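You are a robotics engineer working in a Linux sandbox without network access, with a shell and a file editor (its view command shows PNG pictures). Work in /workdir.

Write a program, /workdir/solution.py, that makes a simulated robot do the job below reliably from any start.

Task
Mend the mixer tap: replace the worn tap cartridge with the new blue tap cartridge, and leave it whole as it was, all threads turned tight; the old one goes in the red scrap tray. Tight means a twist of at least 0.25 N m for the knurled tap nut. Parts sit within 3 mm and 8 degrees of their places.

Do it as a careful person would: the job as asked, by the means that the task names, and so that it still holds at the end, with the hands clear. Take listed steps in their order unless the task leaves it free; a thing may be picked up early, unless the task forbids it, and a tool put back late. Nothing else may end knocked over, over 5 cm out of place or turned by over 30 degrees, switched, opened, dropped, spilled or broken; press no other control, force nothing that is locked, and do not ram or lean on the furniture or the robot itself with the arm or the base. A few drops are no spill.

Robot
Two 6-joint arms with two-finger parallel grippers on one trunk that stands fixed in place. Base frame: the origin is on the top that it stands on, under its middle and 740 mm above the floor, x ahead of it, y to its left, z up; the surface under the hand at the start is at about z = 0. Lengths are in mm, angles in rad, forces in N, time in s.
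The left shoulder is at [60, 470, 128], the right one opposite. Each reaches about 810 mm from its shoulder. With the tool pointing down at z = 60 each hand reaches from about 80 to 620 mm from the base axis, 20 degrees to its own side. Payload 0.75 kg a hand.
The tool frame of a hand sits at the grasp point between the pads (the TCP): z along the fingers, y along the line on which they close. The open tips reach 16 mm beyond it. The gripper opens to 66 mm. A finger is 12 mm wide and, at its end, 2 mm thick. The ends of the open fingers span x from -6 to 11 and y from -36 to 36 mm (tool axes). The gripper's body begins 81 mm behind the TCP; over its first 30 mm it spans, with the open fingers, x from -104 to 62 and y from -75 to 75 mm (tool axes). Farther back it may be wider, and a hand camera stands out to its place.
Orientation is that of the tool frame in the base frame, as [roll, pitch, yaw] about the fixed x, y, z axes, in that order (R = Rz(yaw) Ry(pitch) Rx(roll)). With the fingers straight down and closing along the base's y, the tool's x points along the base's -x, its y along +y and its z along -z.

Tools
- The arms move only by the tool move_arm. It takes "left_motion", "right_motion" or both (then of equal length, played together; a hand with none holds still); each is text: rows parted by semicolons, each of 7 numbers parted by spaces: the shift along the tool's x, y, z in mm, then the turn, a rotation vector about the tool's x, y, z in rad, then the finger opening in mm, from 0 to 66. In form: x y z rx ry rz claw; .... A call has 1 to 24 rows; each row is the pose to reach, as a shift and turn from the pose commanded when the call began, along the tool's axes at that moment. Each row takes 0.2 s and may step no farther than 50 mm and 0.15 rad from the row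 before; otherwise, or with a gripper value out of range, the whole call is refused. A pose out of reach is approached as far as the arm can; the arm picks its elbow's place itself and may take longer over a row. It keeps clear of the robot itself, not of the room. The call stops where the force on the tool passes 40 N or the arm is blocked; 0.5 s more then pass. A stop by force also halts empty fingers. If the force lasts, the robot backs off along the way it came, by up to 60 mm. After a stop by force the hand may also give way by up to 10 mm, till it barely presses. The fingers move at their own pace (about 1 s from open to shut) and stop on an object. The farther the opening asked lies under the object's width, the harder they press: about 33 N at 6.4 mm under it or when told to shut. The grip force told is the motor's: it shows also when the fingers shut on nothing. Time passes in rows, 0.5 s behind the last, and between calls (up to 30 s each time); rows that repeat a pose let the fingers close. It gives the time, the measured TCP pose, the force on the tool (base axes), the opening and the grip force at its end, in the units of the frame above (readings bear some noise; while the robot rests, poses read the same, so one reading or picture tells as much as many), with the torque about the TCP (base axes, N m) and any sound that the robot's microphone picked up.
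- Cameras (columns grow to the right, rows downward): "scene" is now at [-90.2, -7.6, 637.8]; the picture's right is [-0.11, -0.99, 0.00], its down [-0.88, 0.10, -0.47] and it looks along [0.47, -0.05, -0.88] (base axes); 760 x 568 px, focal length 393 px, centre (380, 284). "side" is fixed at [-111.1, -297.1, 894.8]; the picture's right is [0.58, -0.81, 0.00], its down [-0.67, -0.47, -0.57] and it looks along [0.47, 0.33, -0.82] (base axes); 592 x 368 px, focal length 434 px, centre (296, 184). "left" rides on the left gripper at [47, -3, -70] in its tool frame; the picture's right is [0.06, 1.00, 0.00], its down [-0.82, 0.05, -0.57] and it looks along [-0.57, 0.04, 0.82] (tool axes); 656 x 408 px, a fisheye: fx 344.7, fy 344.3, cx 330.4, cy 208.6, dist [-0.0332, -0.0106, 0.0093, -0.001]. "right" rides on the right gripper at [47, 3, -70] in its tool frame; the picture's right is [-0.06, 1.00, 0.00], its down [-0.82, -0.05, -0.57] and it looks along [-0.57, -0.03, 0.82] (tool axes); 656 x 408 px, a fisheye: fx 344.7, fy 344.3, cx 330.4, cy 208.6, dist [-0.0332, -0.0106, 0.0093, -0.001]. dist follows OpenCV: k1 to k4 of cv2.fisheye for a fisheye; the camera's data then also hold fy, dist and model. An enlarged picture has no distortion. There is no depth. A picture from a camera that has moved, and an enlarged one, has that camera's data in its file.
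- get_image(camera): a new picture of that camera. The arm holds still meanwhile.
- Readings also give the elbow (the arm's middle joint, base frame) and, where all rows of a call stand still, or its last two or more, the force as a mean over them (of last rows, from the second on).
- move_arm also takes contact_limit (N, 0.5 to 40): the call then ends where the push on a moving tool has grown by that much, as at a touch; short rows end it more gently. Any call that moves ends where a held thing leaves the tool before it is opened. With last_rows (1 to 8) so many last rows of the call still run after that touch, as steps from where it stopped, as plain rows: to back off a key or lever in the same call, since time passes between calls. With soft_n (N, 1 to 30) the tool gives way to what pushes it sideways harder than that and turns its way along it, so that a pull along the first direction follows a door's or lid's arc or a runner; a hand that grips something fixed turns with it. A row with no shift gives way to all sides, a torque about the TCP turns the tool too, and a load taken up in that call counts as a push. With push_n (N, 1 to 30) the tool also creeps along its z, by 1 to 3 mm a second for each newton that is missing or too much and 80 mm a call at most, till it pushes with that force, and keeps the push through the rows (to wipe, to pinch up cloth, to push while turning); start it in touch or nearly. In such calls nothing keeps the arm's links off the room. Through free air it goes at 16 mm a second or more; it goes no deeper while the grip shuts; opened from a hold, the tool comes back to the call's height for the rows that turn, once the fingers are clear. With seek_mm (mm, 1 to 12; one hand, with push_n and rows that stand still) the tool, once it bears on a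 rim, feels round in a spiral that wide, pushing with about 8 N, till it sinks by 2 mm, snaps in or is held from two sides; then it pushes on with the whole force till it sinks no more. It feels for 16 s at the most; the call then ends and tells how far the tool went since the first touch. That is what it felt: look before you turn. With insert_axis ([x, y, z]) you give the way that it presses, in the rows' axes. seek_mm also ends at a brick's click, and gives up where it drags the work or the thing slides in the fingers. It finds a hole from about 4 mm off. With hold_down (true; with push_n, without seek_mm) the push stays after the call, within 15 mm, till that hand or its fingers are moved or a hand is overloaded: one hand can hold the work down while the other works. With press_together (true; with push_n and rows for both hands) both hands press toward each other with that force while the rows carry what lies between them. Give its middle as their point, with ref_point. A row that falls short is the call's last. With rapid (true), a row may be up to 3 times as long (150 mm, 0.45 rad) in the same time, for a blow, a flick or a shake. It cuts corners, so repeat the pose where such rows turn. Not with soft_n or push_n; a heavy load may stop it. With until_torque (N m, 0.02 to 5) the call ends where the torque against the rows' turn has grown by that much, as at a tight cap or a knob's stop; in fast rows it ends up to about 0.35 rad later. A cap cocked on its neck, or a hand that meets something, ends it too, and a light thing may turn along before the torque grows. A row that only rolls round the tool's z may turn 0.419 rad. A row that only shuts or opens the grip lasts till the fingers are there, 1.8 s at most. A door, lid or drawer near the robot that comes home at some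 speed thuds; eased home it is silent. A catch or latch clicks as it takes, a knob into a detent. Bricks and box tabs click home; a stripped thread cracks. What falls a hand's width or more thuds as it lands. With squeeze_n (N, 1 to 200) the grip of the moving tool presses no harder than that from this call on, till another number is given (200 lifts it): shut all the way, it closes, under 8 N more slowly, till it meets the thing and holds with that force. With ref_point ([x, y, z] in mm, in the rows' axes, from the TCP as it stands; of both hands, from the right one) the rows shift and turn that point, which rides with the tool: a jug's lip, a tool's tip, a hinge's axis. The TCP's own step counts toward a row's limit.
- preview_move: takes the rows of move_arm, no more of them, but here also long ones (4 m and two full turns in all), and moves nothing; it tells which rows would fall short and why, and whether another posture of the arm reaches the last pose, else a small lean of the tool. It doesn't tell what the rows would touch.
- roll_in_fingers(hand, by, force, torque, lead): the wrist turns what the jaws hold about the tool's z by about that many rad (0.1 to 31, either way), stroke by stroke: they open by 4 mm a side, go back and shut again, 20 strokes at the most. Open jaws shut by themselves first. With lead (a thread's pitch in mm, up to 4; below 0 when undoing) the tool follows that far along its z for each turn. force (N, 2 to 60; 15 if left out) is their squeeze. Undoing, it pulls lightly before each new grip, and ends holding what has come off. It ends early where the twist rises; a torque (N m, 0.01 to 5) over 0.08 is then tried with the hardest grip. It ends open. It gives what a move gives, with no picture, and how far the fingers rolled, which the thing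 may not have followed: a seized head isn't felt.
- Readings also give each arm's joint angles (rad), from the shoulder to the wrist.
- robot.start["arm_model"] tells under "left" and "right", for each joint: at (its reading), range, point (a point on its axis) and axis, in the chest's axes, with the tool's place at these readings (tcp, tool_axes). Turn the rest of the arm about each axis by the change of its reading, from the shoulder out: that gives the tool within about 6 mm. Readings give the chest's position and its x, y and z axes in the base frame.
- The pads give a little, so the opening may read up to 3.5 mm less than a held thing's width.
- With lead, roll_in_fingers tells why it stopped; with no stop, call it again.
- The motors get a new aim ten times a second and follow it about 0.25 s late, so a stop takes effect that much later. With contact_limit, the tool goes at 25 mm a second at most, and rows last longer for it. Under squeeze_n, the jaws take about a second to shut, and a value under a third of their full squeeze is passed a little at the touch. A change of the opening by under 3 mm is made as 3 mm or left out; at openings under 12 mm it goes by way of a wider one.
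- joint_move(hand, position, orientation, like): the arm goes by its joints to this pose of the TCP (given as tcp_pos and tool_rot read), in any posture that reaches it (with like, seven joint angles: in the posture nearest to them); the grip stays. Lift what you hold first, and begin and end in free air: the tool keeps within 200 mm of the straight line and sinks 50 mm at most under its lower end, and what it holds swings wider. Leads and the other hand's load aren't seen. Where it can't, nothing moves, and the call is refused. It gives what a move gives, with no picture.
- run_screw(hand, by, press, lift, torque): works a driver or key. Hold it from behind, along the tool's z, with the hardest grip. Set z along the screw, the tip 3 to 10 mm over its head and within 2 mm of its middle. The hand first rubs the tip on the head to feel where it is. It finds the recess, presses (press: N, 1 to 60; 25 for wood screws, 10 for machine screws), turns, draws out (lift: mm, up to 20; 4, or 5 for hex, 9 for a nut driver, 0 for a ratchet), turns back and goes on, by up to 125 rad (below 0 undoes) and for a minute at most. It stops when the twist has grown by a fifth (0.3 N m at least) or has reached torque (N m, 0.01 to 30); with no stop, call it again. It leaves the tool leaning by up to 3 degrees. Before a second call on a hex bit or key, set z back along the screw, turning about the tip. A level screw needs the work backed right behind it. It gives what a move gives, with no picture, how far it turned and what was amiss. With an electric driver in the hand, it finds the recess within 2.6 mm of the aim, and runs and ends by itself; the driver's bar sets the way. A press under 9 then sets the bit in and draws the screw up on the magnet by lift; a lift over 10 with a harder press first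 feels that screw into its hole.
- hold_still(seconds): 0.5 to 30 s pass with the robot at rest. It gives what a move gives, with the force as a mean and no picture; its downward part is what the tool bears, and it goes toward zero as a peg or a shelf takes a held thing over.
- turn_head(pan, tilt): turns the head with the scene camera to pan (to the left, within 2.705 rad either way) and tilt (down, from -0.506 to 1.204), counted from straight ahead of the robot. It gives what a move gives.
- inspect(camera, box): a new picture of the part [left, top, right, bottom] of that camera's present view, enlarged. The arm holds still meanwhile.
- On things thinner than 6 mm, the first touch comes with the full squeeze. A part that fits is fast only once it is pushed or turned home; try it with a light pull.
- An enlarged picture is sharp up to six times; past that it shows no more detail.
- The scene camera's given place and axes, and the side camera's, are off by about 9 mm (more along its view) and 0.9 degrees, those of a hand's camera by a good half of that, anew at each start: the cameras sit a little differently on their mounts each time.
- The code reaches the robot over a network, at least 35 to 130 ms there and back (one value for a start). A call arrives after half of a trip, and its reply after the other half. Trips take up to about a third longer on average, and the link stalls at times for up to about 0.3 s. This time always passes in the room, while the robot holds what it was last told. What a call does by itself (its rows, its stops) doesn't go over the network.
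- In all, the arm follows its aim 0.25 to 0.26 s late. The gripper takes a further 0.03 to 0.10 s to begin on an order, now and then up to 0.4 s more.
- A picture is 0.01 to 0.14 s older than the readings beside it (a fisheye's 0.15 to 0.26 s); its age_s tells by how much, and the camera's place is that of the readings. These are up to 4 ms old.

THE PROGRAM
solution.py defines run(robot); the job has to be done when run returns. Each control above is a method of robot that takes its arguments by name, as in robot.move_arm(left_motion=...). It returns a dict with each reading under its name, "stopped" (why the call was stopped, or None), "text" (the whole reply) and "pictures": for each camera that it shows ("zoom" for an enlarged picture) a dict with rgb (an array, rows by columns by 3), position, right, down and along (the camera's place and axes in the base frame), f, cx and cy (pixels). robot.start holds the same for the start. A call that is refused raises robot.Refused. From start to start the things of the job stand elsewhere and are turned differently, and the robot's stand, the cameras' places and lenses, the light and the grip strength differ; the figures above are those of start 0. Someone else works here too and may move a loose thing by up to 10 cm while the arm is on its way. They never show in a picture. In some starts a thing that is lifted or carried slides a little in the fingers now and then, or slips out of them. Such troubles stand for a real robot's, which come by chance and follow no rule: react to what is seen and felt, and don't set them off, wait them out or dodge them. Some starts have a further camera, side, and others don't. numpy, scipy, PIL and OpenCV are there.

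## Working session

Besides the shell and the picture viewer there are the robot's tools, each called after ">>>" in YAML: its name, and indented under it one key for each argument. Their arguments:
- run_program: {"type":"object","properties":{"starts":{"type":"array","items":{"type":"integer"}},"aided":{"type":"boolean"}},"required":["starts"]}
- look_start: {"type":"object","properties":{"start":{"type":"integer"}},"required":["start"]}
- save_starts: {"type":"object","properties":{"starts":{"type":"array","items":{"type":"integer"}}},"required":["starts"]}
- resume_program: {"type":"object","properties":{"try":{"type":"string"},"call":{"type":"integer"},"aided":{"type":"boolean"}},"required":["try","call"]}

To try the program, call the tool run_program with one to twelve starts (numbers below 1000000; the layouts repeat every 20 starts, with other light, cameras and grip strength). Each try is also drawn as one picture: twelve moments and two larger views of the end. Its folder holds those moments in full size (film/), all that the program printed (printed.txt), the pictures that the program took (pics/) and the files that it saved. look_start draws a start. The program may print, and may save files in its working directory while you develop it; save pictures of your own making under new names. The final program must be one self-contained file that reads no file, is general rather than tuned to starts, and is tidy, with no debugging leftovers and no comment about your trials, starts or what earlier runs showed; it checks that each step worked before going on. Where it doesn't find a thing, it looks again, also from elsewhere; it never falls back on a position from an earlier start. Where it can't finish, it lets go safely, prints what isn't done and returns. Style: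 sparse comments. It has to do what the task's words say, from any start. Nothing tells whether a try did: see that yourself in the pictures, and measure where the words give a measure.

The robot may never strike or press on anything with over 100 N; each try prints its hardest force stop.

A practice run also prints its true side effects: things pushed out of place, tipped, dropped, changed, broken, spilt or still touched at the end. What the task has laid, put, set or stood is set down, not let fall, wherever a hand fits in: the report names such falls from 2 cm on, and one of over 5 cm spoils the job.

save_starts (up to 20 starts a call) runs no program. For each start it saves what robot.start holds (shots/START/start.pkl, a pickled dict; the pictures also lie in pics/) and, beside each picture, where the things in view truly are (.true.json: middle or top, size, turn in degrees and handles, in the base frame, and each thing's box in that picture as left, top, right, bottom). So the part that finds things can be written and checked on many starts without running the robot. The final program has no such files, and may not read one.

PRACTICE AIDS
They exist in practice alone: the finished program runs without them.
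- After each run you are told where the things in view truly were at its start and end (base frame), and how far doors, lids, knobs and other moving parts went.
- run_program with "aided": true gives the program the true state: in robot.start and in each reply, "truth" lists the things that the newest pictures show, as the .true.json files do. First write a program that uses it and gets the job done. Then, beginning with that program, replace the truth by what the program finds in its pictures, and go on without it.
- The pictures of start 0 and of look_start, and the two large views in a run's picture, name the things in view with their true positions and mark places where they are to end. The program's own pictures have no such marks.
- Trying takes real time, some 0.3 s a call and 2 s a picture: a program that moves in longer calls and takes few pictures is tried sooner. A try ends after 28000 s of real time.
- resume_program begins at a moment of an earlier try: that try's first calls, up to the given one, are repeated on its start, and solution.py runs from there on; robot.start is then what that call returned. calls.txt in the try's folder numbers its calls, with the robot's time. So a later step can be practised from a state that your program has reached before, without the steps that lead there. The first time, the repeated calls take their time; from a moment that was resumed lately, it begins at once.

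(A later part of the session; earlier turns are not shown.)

```bash
cd /workdir && sed -n '/TAKE OFF ring/,/TAKE OFF nut/p' runs/056_start146/log.txt | cut -c1-250 | head -50; sed -n '/SCRAP/,$p' runs/056_start146/log.txt | cut -c1-250 | head -110
```

```text
TAKE OFF ring
  #94 t=114.0 r 15 [  42.54  217.24 -116.61    0.01    0.01   -0.03   45.  ]  p=[202.0, -107.9, 211.4] w=45.1 g=0.0 F=[-1.3, -3.5, -1.2] T=[-0.14, 0.05, 0.02] 
  #95 t=114.8 r 1 [ 2.19  2.37  5.15 -0.01  0.01  0.   45.  ]  p=[200.6, -102.9, 210.4] w=45.1 g=0.1 F=[0.5, -0.7, 1.6] T=[-0.16, 0.03, 0.02] 
  #96 t=115.5 r 1 [ 0.47 -2.11  3.2   0.01  0.01  0.   45.  ]  p=[198.6, -104.5, 206.2] w=45.1 g=0.1 F=[0.7, 1.3, 2.3] T=[-0.19, 0.03, 0.02] 
  #97 pic {'camera': 'right', 'box': [110, 0, 550, 240]}
   sight jump [-0.27 -0.04  0.44]
  #98 t=116.9 r 3 [-2.98 -1.74 29.51  0.    0.    0.   45.  ]  p=[198.4, -104.9, 177.9] w=45.1 g=0.1 F=[-0.1, 1.5, 1.9] T=[-0.14, 0.07, -0.01] 
  #99 t=117.7 r 1 [-1.84 -0.96  8.24 -0.    0.    0.   45.  ]  p=[199.4, -105.0, 169.3] w=45.1 g=0.1 F=[-0.2, 0.6, 2.8] T=[-0.17, 0.03, 0.01] 
  #100 t=118.5 r 1 [-0.53 -0.87  3.65 -0.    0.    0.   45.  ]  p=[199.3, -106.0, 164.9] w=45.1 g=0.1 F=[0.9, 0.3, 2.1] T=[-0.17, 0.04, 0.0] 
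  #101 t=119.5 r 1 [-0.46  0.09  2.29 -0.    0.    0.   45.  ]  p=[199.5, -106.7, 163.0] w=44.8 g=0.1 F=[0.3, -0.3, 7.3] T=[-0.09, 0.02, 0.06] 
  #102 pic {'camera': 'right', 'box': [110, 0, 550, 240]}
   sight jump [-0.43 -0.73 -0.15]
  #103 t=120.5 r 1 [-0.9   1.57  5.19 -0.   -0.01  0.   45.  ]  p=[200.5, -105.0, 162.8] w=44.2 g=0.0 F=[-0.9, -2.9, 11.9] T=[0.02, 0.1, 0.09] 
  #104 t=121.3 r 1 [-0.16 -0.31  7.    0.01 -0.    0.01 45.  ]  p=[200.4, -104.6, 162.4] w=43.4 g=0.1 F=[-1.9, -7.6, 23.7] T=[0.19, 0.19, 0.12] 
  #105 t=122.1 r 1 [ 0.03 -0.58  3.58  0.01  0.    0.   45.  ]  p=[200.3, -104.7, 162.3] w=43.4 g=0.0 F=[-4.7, -10.4, 25.6] T=[0.47, 0.04, 0.17] 
  #106 t=122.8 r 1 [-0.08 -0.49  3.48  0.01  0.    0.   45.  ]  p=[200.3, -104.7, 162.3] w=43.4 g=0.1 F=[-3.4, -9.5, 30.4] T=[0.32, 0.11, 0.18] 
  #107 t=123.8 r 1 [-0.08 -0.49  3.48  0.01  0.    0.   45.  ]  p=[200.0, -104.7, 162.0] w=43.4 g=0.0 F=[-3.7, -10.6, 32.7] T=[0.73, 0.04, 0.2] 
  #108 t=124.5 r 1 [-0.35 -0.42  3.14  0.01  0.   -0.   45.  ]  p=[200.0, -104.8, 162.0] w=43.7 g=0.1 F=[-3.6, -10.2, 35.1] T=[0.73, 0.08, 0.19] 
  #109 t=125.3 r 1 [-0.33 -0.34  3.17  0.01  0.01 -0.01 45.  ]  p=[200.0, -104.9, 162.1] w=44.2 g=0.1 F=[-5.6, -13.7, 31.7] T=[0.75, -0.11, 0.08] 
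  #110 t=126.2 r 2 [ 0.  0.  0.  0.  0.  0. 19.]  p=[200.3, -103.2, 162.8] w=34.7 g=0.0 F=[1.3, 0.8, 1.0] T=[-0.13, 0.01, 0.05] stopped in row 1 (right hand): the force on the tool passed its limit at 40 N (the readings are from after the stop); the 
  #111 t=128.2 r 7 [  1.8    1.14 -29.92  -0.     0.    -0.01  19.  ]  p=[199.7, -102.4, 184.0] w=28.0 g=30.8 F=[0.5, -0.2, -3.3] T=[0.14, -0.13, 0.0] 
! RECOVER ring the ring slipped out of the fingers [1.6 2.3 190.2 | -0.1 -0.2 179.4]
  #112 t=129.6 r 2 [ 0.  0.  0.  0.  0.  0. 66.]  p=[200.1, -102.1, 185.5] w=66.1 g=0.0 F=[0.1, -0.5, -3.0] T=[0.16, -0.02, 0.02] 
  #113 t=130.6 r 2 [ 0.23 -0.37  1.51  0.    0.    0.   66.  ]  p=[199.7, -101.9, 185.8] w=66.1 g=0.0 F=[2.0, 4.5, 0.7] T=[-0.17, -0.02, -0.01] 
  #114 t=132.6 r 7 [  3.64   1.59 -58.14   0.     0.    -0.01  66.  ]  p=[199.4, -102.4, 242.9] w=66.1 g=0.1 F=[-0.3, -1.3, -3.4] T=[0.16, -0.03, -0.01] 
  #115 t=133.6 r 2 [ 1.   -1.67  0.06 -0.   -0.   -0.01 66.  ]  p=[199.2, -102.3, 243.3] w=66.1 g=0.1 F=[1.6, 2.9, -0.2] T=[-0.01, 0.06, 0.0] 
  #116 pic {'camera': 'right', 'box': [110, 0, 550, 240]}
   sight jump [ 0.76  0.55 -0.44]
   SEATED ring [0.7 -0.1 0.0 | -0.4 -0.1 -0.0] 0.76 TRUE c=0 0 148 foot=144 yaw=7 tilt=0
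  #117 t=135.2 r 3 [-3.11 -3.7  36.73  0.   -0.01  0.   45.  ]  p=[199.0, -105.5, 207.7] w=45.1 g=0.1 F=[2.2, 6.5, 1.9] T=[-0.1, 0.13, 0.01] 
  #118 pic {'camera': 'right', 'box': [110, 0, 550, 240]}
   sight jump [-0.53  0.04  0.33]
  #119 t=137.0 r 5 [-3.27 -0.56 30.66 -0.   -0.    0.01 45.  ]  p=[199.8, -105.7, 179.4] w=45.1 g=0.0 F=[1.8, 4.8, 1.9] T=[-0.11, 0.12, 0.02] 
  #120 t=137.8 r 1 [-1.12 -0.17  9.42  0.01  0.01  0.01 45.  ]  p=[201.2, -106.6, 173.4] w=45.1 g=0.1 F=[1.1, 2.2, 1.8] T=[-0.18, 0.01, 0.01] 
  #121 t=138.5 r 1 [ 0.44  0.6   7.55  0.01  0.01  0.   45.  ]  p=[201.4, -105.8, 168.7] w=45.1 g=0.1 F=[0.1, -1.2, 1.0] T=[-0.04, 0.02, 0.01] 
  #122 t=139.4 r 1 [ 0.62 -0.13  4.82  0.    0.   -0.01 45.  ]  p=[201.1, -106.7, 164.1] w=45.1 g=0.1 F=[0.2, 1.0, 2.5] T=[-0.15, 0.02, 0.01] 
  #123 pic {'camera': 'right', 'box': [110, 0, 550, 240]}
   sight jump [-0.78 -0.51  0.32]
  #124 t=140.4 r 1 [ 0.02  1.39  2.62 -0.    0.   -0.01 45.  ]  p=[201.4, -105.9, 163.0] w=44.8 g=0.0 F=[0.3, -0.3, 3.3] T=[-0.17, 0.08, 0.04] 
  #125 t=141.2 r 1 [ 0.01  0.45  5.51 -0.    0.   -0.   45.  ]  p=[201.5, -105.4, 162.8] w=43.7 g=0.0 F=[0.0, -4.5, 15.5] T=[-0.02, 0.04, 0.06] 
  #126 t=142.0 r 1 [-0.05 -0.18  7.34  0.   -0.    0.01 45.  ]  p=[201.5, -105.2, 162.4] w=43.1 g=0.1 F=[-2.5, -9.5, 26.1] T=[0.14, 0.11, 0.08] 
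  #127 t=142.8 r 1 [ 0.18 -0.32  3.95  0.02  0.    0.01 45.  ]  p=[201.5, -105.3, 162.4] w=43.1 g=0.2 F=[-3.1, -11.7, 28.3] T=[0.4, 0.13, 0.12] 
  #128 t=143.6 r 1 [ 0.14 -0.21  3.92  0.02  0.    0.01 45.  ]  p=[201.4, -105.4, 162.3] w=43.4 g=0.0 F=[-5.3, -16.0, 26.7] T=[0.57, 0.07, 0.2] 
  #129 t=145.0 r 2 [ 0.  0.  0.  0.  0.  0. 19.]  p=[201.3, -102.7, 162.4] w=28.6 g=29.4 F=[-2.3, -10.4, 28.5] T=[-0.22, 0.04, 0.05] 
  #130 t=147.0 r 7 [  1.49   1.39 -29.93  -0.     0.    -0.01  19.  ]  p=[201.5, -101.7, 166.6] w=28.3 g=29.8 F=[-0.2, -1.0, -3.4] T=[0.19, -0.11, -0.03] 
  #131 t=149.0 r 7 [  3.17  -3.5  -38.03  -0.03   0.    -0.03  19.  ]  p=[199.5, -104.4, 195.0] w=28.3 g=29.3 F=[0.4, 0.9, -4.3] T=[0.14, -0.09, 0.0] 
  #132 pic {'camera': 'right', 'box': [110, 0, 550, 240]}
   sight jump [ 0.56  0.55 -0.62]
   in hand ring [0.0 0.0 0.0 | -0.0 0.0 -0.0] 0.38 at [-0.7 0.2 183.9 | 0.7 1.8 0.4] TRUE c=-2 -3 181 foot=175 yaw=8 tilt=3 [0.26, 0.26, 0.26]
  #133 t=150.6 r 2 [  0.28  -0.75 -10.48  -0.03  -0.01   0.    19.  ]  p=[198.6, -105.8, 206.7] w=28.3 g=29.8 F=[1.2, 1.7, -1.7] T=[-0.15, 0.11, 0.04] 
SCRAP worn cartridge
  #198 t=248.8 r 19 [ 149.18  303.99 -130.82    0.03    0.03   -0.03   30.  ]  p=[201.2, -107.2, 208.5] w=30.5 g=0.2 F=[-1.5, -3.9, -1.0] T=[-0.11, 0.11, 0.02] 
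  #199 t=249.6 r 1 [ 0.71  1.74  1.83 -0.01  0.02 -0.   30.  ]  p=[199.9, -104.0, 207.3] w=30.5 g=0.1 F=[-1.4, -3.4, -0.6] T=[-0.18, -0.01, -0.02] 
  #200 pic {'camera': 'right', 'box': [110, 0, 550, 240]}
   sight jump [-0.08 -0.34  0.36]
  #201 t=250.8 r 2 [-1.42 -0.95 18.71 -0.    0.01  0.   30.  ]  p=[200.4, -102.5, 192.0] w=30.5 g=0.0 F=[-0.6, 1.2, 1.8] T=[-0.15, 0.03, 0.02] 
  #202 t=251.6 r 1 [-0.65 -2.55 10.36  0.01  0.    0.   30.  ]  p=[200.4, -104.7, 181.6] w=30.5 g=0.1 F=[0.3, 0.5, 3.3] T=[-0.14, 0.02, 0.0] 
  #203 t=252.4 r 1 [-0.08 -0.23  4.09 -0.   -0.    0.   30.  ]  p=[200.5, -104.2, 177.5] w=30.5 g=0.1 F=[0.7, 1.0, 2.5] T=[-0.16, 0.02, 0.03] 
  #204 t=253.2 r 1 [ 0.16 -0.71  1.96  0.   -0.    0.   30.  ]  p=[200.3, -104.8, 175.5] w=30.5 g=0.0 F=[1.4, 0.1, 2.7] T=[-0.17, 0.06, 0.0] 
  #205 pic {'camera': 'right', 'box': [110, 0, 550, 240]}
   sight jump [-0.47  0.05 -0.2 ]
  #206 t=254.2 r 1 [-0.52 -0.25  1.73  0.   -0.    0.   30.  ]  p=[201.0, -105.6, 172.4] w=30.5 g=0.1 F=[-0.1, 0.6, 1.0] T=[-0.1, 0.11, 0.03] 
  #207 t=255.0 r 1 [ 0.21  0.45  2.67 -0.    0.   -0.   30.  ]  p=[201.0, -105.4, 170.6] w=30.5 g=0.1 F=[-0.1, -0.4, 3.3] T=[-0.14, 0.13, 0.03] 
  #208 t=255.8 r 1 [ 0.2   0.21  2.87  0.    0.   -0.   30.  ]  p=[201.2, -105.2, 168.4] w=30.5 g=0.0 F=[0.2, 1.1, 2.2] T=[-0.15, 0.02, 0.01] 
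  #209 t=257.0 r 2 [0. 0. 0. 0. 0. 0. 0.]  p=[200.7, -103.9, 167.8] w=16.8 g=32.6 F=[1.3, 4.6, 6.0] T=[-0.11, 0.01, 0.03] 
! RECOVER worn cartridge the worn cartridge was not gripped [2.5 1.2 174.0 | 0.2 0.6 179.8]
  #210 t=258.6 r 2 [ 0.  0.  0.  0.  0.  0. 66.]  p=[200.3, -104.7, 167.1] w=66.1 g=0.0 F=[-0.1, -0.2, 1.4] T=[0.17, -0.07, -0.01] 
  #211 t=259.6 r 2 [-0.32  0.83 -0.71 -0.01 -0.    0.   66.  ]  p=[200.5, -104.7, 166.5] w=66.1 g=0.1 F=[-0.8, -0.7, 0.9] T=[-0.09, 0.02, -0.04] 
  #212 t=260.8 r 3 [  1.69   0.81 -25.18  -0.     0.    -0.01  66.  ]  p=[200.0, -105.2, 184.9] w=66.1 g=0.0 F=[-0.9, -2.4, -2.2] T=[0.14, -0.05, 0.0] 
  #213 t=261.8 r 2 [ 1.87  0.23  0.13 -0.01 -0.01 -0.01 66.  ]  p=[200.0, -102.9, 185.5] w=66.1 g=0.1 F=[3.4, 6.7, 1.6] T=[-0.13, 0.1, 0.02] 
  #214 pic {'camera': 'right', 'box': [110, 0, 550, 240]}
   sight jump [ 0.42  0.21 -0.17]
   SEATED worn cartridge [0.4 0.5 -0.6 | -0.2 -0.0 0.1] 0.76 TRUE c=-2 1 140 foot=100 yaw=0 tilt=0
  #215 t=263.2 r 2 [  0.16  -1.32 -10.89  -0.    -0.    -0.01  30.  ]  p=[198.9, -106.1, 192.3] w=30.0 g=0.0 F=[-0.9, 1.4, -3.7] T=[0.2, 0.02, -0.05] 
  #216 t=264.0 r 1 [-0.97  1.39 -3.29 -0.01 -0.   -0.   30.  ]  p=[200.0, -103.8, 197.6] w=30.0 g=0.0 F=[0.9, -0.7, -3.0] T=[0.17, -0.02, -0.03] 
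  #217 pic {'camera': 'right', 'box': [110, 0, 550, 240]}
   sight jump [-0.4  -0.22 -0.66]
  #218 t=265.0 r 1 [-1.43 -0.66  8.56 -0.   -0.    0.01 30.  ]  p=[200.5, -102.8, 192.8] w=30.0 g=0.0 F=[2.7, 5.4, 2.1] T=[-0.09, 0.09, 0.0] 
  #219 t=265.8 r 1 [-1.08 -1.9  10.76  0.01  0.    0.01 30.  ]  p=[200.8, -105.2, 182.8] w=30.0 g=0.0 F=[2.2, 4.9, 0.9] T=[-0.18, 0.05, 0.0] 
  #220 t=266.6 r 1 [-0.28  0.66  4.82  0.    0.    0.   30.  ]  p=[201.4, -104.6, 179.3] w=30.0 g=0.0 F=[1.6, 3.2, 1.7] T=[-0.19, 0.03, 0.04] 
  #221 t=267.4 r 1 [ 0.35 -0.02  3.33  0.01  0.    0.   30.  ]  p=[201.3, -104.6, 179.1] w=30.0 g=0.1 F=[0.2, -0.8, 1.1] T=[-0.04, -0.02, 0.0] 
  #222 t=268.2 r 1 [ 0.2  -0.04  4.15  0.01  0.   -0.01 30.  ]  p=[201.7, -104.5, 176.2] w=30.0 g=0.0 F=[-0.4, 0.9, 1.1] T=[-0.04, 0.02, -0.03] 
  #223 pic {'camera': 'right', 'box': [110, 0, 550, 240]}
   sight jump [-0.06  0.25  0.73]
  #224 t=269.2 r 1 [ 0.59 -0.32  3.    0.    0.   -0.   30.  ]  p=[201.3, -105.0, 173.9] w=30.0 g=0.0 F=[0.8, 0.8, 1.9] T=[-0.16, 0.06, 0.01] 
  #225 t=270.0 r 1 [ 0.09  0.15  4.68 -0.   -0.   -0.   30.  ]  p=[201.3, -104.9, 169.9] w=30.0 g=0.0 F=[0.2, 1.3, 2.8] T=[-0.15, 0.04, 0.03] 
  #226 t=270.8 r 1 [ 0.16  0.03  2.65 -0.    0.   -0.   30.  ]  p=[200.3, -104.5, 166.8] w=30.0 g=0.1 F=[0.5, 0.8, 2.2] T=[-0.14, 0.02, 0.06] 
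  #227 t=272.0 r 2 [0. 0. 0. 0. 0. 0. 0.]  p=[199.7, -103.5, 166.5] w=16.8 g=33.1 F=[0.5, 1.3, 6.0] T=[-0.18, 0.01, 0.0] 
! RECOVER worn cartridge the worn cartridge was not gripped [1.4 1.7 172.6 | 0.2 0.3 -179.6]
  #228 t=273.6 r 2 [ 0.  0.  0.  0.  0.  0. 66.]  p=[199.6, -104.2, 164.4] w=66.1 g=0.0 F=[1.0, 1.0, 2.4] T=[-0.14, 0.06, -0.02] 
  #229 t=274.6 r 2 [ 0.11  0.74 -2.07 -0.01 -0.   -0.   66.  ]  p=[199.5, -104.5, 164.3] w=66.1 g=0.0 F=[-1.2, -1.5, -0.5] T=[0.13, -0.09, -0.01] 
  #230 t=275.8 r 3 [  1.76   0.83 -27.48  -0.     0.    -0.01  66.  ]  p=[199.1, -105.0, 184.2] w=66.1 g=0.0 F=[-0.9, -0.7, -3.0] T=[0.11, -0.06, -0.02] 
  #231 t=276.8 r 2 [ 0.93  0.01  0.01 -0.02 -0.    0.01 66.  ]  p=[199.3, -102.9, 186.8] w=66.1 g=0.1 F=[2.5, 7.2, 1.6] T=[-0.13, 0.08, 0.02] 
  #232 pic {'camera': 'right', 'box': [110, 0, 550, 240]}
   sight jump [ 0.25 -0.29 -0.27]
   SEATED worn cartridge [0.4 0.3 -0.6 | -0.1 0.0 0.4] 0.8 TRUE c=-2 1 140 foot=100 yaw=0 tilt=0
  #233 t=278.2 r 2 [-0.79 -1.05 -9.69  0.    0.   -0.   30.  ]  p=[198.7, -104.9, 192.4] w=30.0 g=0.1 F=[-0.3, -0.3, -3.4] T=[0.15, -0.12, 0.07] 
  #234 t=279.0 r 1 [-1.28  0.66 -3.3  -0.   -0.   -0.   30.  ]  p=[200.0, -103.5, 196.1] w=30.0 g=0.1 F=[0.4, 0.4, -3.4] T=[0.18, 0.02, -0.04] 
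  #235 pic {'camera': 'right', 'box': [110, 0, 550, 240]}
   sight jump [-0.02  0.38  0.  ]
  #236 t=280.0 r 1 [-1.41 -1.28  7.44  0.   -0.   -0.   30.  ]  p=[201.5, -103.1, 192.9] w=30.0 g=0.0 F=[2.8, 6.7, 2.1] T=[-0.12, 0.13, 0.02] 
  #237 t=280.8 r 1 [-0.15 -1.98 11.32  0.01 -0.    0.   30.  ]  p=[201.2, -105.3, 182.4] w=30.0 g=0.1 F=[2.7, 6.1, 1.9] T=[-0.12, 0.12, 0.01] 
  #238 t=281.6 r 1 [ 0.08  0.32  4.87  0.    0.    0.   30.  ]  p=[201.1, -105.2, 178.4] w=30.0 g=0.0 F=[2.9, 4.6, 1.1] T=[-0.09, 0.1, 0.0] 
  #239 t=282.4 r 1 [ 0.09  0.22  2.85  0.01  0.    0.   30.  ]  p=[201.5, -105.5, 178.1] w=30.0 g=0.1 F=[1.8, 3.5, 1.2] T=[-0.07, 0.09, 0.01] 
  #240 t=283.2 r 1 [ 0.45  0.44  3.59  0.01  0.01  0.   30.  ]  p=[201.3, -105.7, 176.7] w=30.0 g=0.0 F=[-0.5, -0.1, 2.0] T=[-0.11, 0.0, 0.02] 
  #241 t=284.0 r 1 [ 0.37  0.71  2.2   0.01  0.    0.   30.  ]  p=[201.0, -105.4, 173.5] w=30.0 g=0.1 F=[-1.4, -3.9, -1.1] T=[0.13, -0.07, 0.02] 
  #242 pic {'camera': 'right', 'box': [110, 0, 550, 240]}
   sight jump [-0.22 -0.57  1.55]
  #243 t=285.0 r 1 [ 0.12  0.79  1.62 -0.    0.    0.   30.  ]  p=[198.8, -104.5, 172.7] w=30.0 g=0.1 F=[-1.6, -2.6, 0.2] T=[0.05, -0.08, 0.01] 
  #244 t=285.8 r 1 [-2.4  -0.14  4.68 -0.   -0.    0.   30.  ]  p=[201.3, -103.3, 168.9] w=30.0 g=0.1 F=[0.2, 2.2, 2.1] T=[-0.2, 0.1, 0.06] 
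  #245 t=286.6 r 1 [ 0.14 -1.54  3.04  0.   -0.   -0.   30.  ]  p=[200.8, -104.8, 165.0] w=30.0 g=0.1 F=[0.4, 1.8, 2.2] T=[-0.15, 0.01, 0.0] 
  #246 t=287.8 r 2 [0. 0. 0. 0. 0. 0. 0.]  p=[200.3, -103.4, 164.9] w=16.8 g=33.2 F=[1.3, 4.1, 2.7] T=[-0.06, 0.02, -0.03] 
! RECOVER worn cartridge the worn cartridge was not gripped [2.1 1.8 172.4 | 0.0 0.3 -179.6]
  #247 t=289.4 r 2 [ 0.  0.  0.  0.  0.  0. 66.]  p=[200.7, -104.9, 163.9] w=65.8 g=0.0 F=[-0.4, 0.6, 1.1] T=[0.05, 0.07, -0.01] 
  #248 t=290.4 r 2 [ 0.56  1.5  -0.96 -0.01  0.   -0.   66.  ]  p=[200.7, -104.9, 163.8] w=65.8 g=0.1 F=[-0.1, -2.0, 0.2] T=[-0.01, -0.06, 0.03] 
  #249 t=291.8 r 3 [  1.61   0.82 -26.59  -0.     0.    -0.01  66.  ]  p=[200.3, -105.4, 183.1] w=65.8 g=0.1 F=[-0.3, -0.6, -2.9] T=[0.13, -0.11, 0.0] 
  #250 t=292.8 r 2 [ 2.23  0.49  0.13 -0.02 -0.    0.01 66.  ]  p=[200.4, -102.1, 185.7] w=65.8 g=0.1 F=[3.6, 6.7, 2.6] T=[-0.2, 0.0, -0.01] 
  #251 pic {'camera': 'right', 'box': [110, 0, 550, 240]}
   sight jump [ 0.12  0.18 -1.44]
   SEATED worn cartridge [0.3 0.5 -0.6 | -0.1 -0.0 0.5] 0.76 TRUE c=-2 1 140 foot=100 yaw=1 tilt=0
  #252 t=294.2 r 2 [  0.35  -1.84 -10.65   0.    -0.01  -0.01  30.  ]  p=[198.7, -105.9, 191.7] w=29.7 g=0.1 F=[0.5, 0.3, -3.1] T=[0.19, 0.0, -0.04] 
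  #253 t=295.0 r 1 [-1.21  1.5  -3.77 -0.01 -0.   -0.01 30.  ]  p=[199.5, -104.2, 196.1] w=29.7 g=0.0 F=[0.1, 0.4, -2.7] T=[0.18, 0.01, 0.0] 
  #254 pic {'camera': 'right', 'box': [110, 0, 550, 240]}
   sight jump [-0.26  0.3  -1.01]
  #255 t=296.0 r 1 [-1.81 -0.2   6.68 -0.   -0.    0.01 30.  ]  p=[202.1, -102.4, 193.0] w=29.7 g=0.0 F=[2.3, 7.0, 1.6] T=[-0.13, 0.08, 0.05] 
  #256 t=296.8 r 1 [ 0.57 -2.39 10.66  0.01  0.01  0.01 30.  ]  p=[200.9, -105.1, 184.2] w=29.7 g=0.1 F=[2.0, 6.8, 1.2] T=[-0.15, 0.02, 0.06] 
  #257 t=297.6 r 1 [-0.26  0.56  5.84 -0.    0.    0.   30.  ]  p=[200.9, -104.8, 180.5] w=29.7 g=0.0 F=[1.2, 3.7, 1.8] T=[-0.15, -0.02, 0.0] 
  #258 t=298.4 r 1 [-0.16  0.23  4.17  0.    0.    0.   30.  ]  p=[200.5, -103.9, 179.6] w=29.7 g=0.1 F=[0.6, 2.1, 3.1] T=[-0.18, -0.01, 0.0] 
  #259 t=299.2 r 1 [-0.67 -0.73  4.24  0.01 -0.   -0.   30.  ]  p=[201.5, -105.1, 177.0] w=29.7 g=0.0 F=[0.0, 0.7, 1.7] T=[-0.04, 0.06, 0.0] 
  #260 pic {'camera': 'right', 'box': [110, 0, 550, 240]}
   sight jump [ 0.1  -0.17  1.29]
  #261 t=300.2 r 1 [ 0.49  0.4   3.99  0.01  0.   -0.   30.  ]  p=[201.3, -105.2, 173.5] w=29.7 g=0.1 F=[-0.3, 1.2, 3.4] T=[-0.12, 0.08, 0.01] 
  #262 t=301.0 r 1 [ 0.24  0.4   4.51  0.   -0.   -0.   30.  ]  p=[201.2, -104.8, 168.0] w=29.7 g=0.0 F=[0.8, -0.1, 3.1] T=[-0.15, 0.09, 0.01] 
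  #263 t=302.2 r 2 [0. 0. 0. 0. 0. 0. 0.]  p=[200.6, -103.6, 168.0] w=16.8 g=33.0 F=[1.5, 0.9, 4.4] T=[-0.08, -0.02, 0.0] 
! RECOVER worn cartridge the worn cartridge was not gripped [2.4 1.5 174.3 | -0.0 0.1 -179.6]
  #264 t=304.0 r 2 [ 0.  0.  0.  0.  0.  0. 66.]  p=[200.9, -104.4, 166.5] w=66.1 g=0.1 F=[0.7, -1.3, 2.1] T=[-0.01, -0.07, -0.01] 
  #265 t=305.0 r 2 [ 0.5   0.79 -1.43 -0.01  0.   -0.   66.  ]  p=[200.9, -104.3, 166.4] w=66.1 g=0.0 F=[0.6, 0.2, 0.9] T=[-0.19, 0.03, 0.0] 
  #266 t=306.2 r 3 [  1.59   0.66 -25.18  -0.     0.    -0.01  66.  ]  p=[200.7, -104.2, 185.1] w=66.1 g=0.2 F=[-0.8, -1.7, -3.3] T=[0.18, -0.08, -0.03] 
  #267 t=307.2 r 2 [ 2.63 -0.72  0.12 -0.02 -0.    0.01 66.  ]  p=[199.3, -102.7, 186.5] w=66.1 g=0.1 F=[3.0, 7.1, 1.5] T=[-0.2, 0.04, 0.03] 
  #268 pic {'camera': 'right', 'box': [110, 0, 550, 240]}
   sight jump [ 0.45  0.25 -0.36]
   SEATED worn cartridge [0.3 0.4 -0.7 | 0.0 -0.0 1.1] 0.76 TRUE c=-2 1 140 foot=100 yaw=1 tilt=0
  #269 t=311.2 r 15 [ -90.26 -296.63 -119.36   -0.05   -0.05   -0.04   66.  ]  p=[275.7, -410.6, 290.9] w=66.1 g=0.1 F=[-0.7, 0.1, -3.2] T=[0.05, -0.18, 0.01] 
  #270 t=312.3 r turn_head  {'pan': -0.25, 'tilt': 1.1} p=[275.7, -410.6, 291.2] w=66.1 g=0.0 F=[-0.4, 0.0, -2.6] T=[0.03, -0.15, -0.06] 
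  #271 t=313.4 r hold_still  {'seconds': 0.5} p=[275.8, -410.6, 291.4] w=66.1 g=0.0 F=[-0.3, -0.6, -2.9] T=[0.07, -0.15, -0.05] 
  #272 pic {'camera': 'scene'}
  #273 pic {'camera': 'scene', 'box': [382, 299, 475, 369]}
search worn cartridge [  63.77 -174.47   20.  ] 0.02 0.00 0.00 [70.8 -199.6 0.0 | 0.0 0.0 -90.9] TRUE c=199 -102 140 foot=100 yaw=1 tilt=0
  #274 pic {'camera': 'scene', 'box': [407, 292, 498, 360]}
search worn cartridge [  67.75 -233.16   20.  ] 0.02 0.00 0.00 [98.7 -243.3 0.0 | 0.0 0.0 36.7] TRUE c=199 -102 140 foot=100 yaw=1 tilt=0
  #275 pic {'camera': 'scene', 'box': [428, 245, 511, 307]}
search worn cartridge [ 177.45 -319.02   20.  ] 0.02 0.00 0.00 [179.3 -318.1 0.0 | 0.0 0.0 -138.5] TRUE c=199 -102 140 foot=100 yaw=1 tilt=0
  #276 pic {'camera': 'scene', 'box': [441, 236, 522, 296]}
search worn cartridge [ 196.81 -359.84   20.  ] 0.02 0.00 0.00 [207.2 -342.5 0.0 | 0.0 0.0 -12.2] TRUE c=199 -102 140 foot=100 yaw=1 tilt=0
  #277 pic {'camera': 'scene', 'box': [456, 204, 530, 259]}
search worn cartridge [ 285.97 -430.48   20.  ] 0.02 0.00 0.00 [281.4 -399.6 0.0 | 0.0 0.0 136.7] TRUE c=199 -102 140 foot=100 yaw=1 tilt=0
  #278 t=333.0 r turn_head  {'pan': 0.35, 'tilt': 1.1} p=[275.8, -411.1, 293.0] w=66.1 g=0.1 F=[0.7, 0.8, -0.4] T=[0.0, 0.0, -0.03] 
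  #279 t=334.1 r hold_still  {'seconds': 0.5} p=[275.8, -411.2, 293.0] w=66.1 g=0.1 F=[1.4, -0.2, -0.1] T=[-0.01, 0.02, -0.03] 
  #280 pic {'camera': 'scene'}
  #281 pic {'camera': 'scene', 'box': [452, 292, 539, 357]}
```

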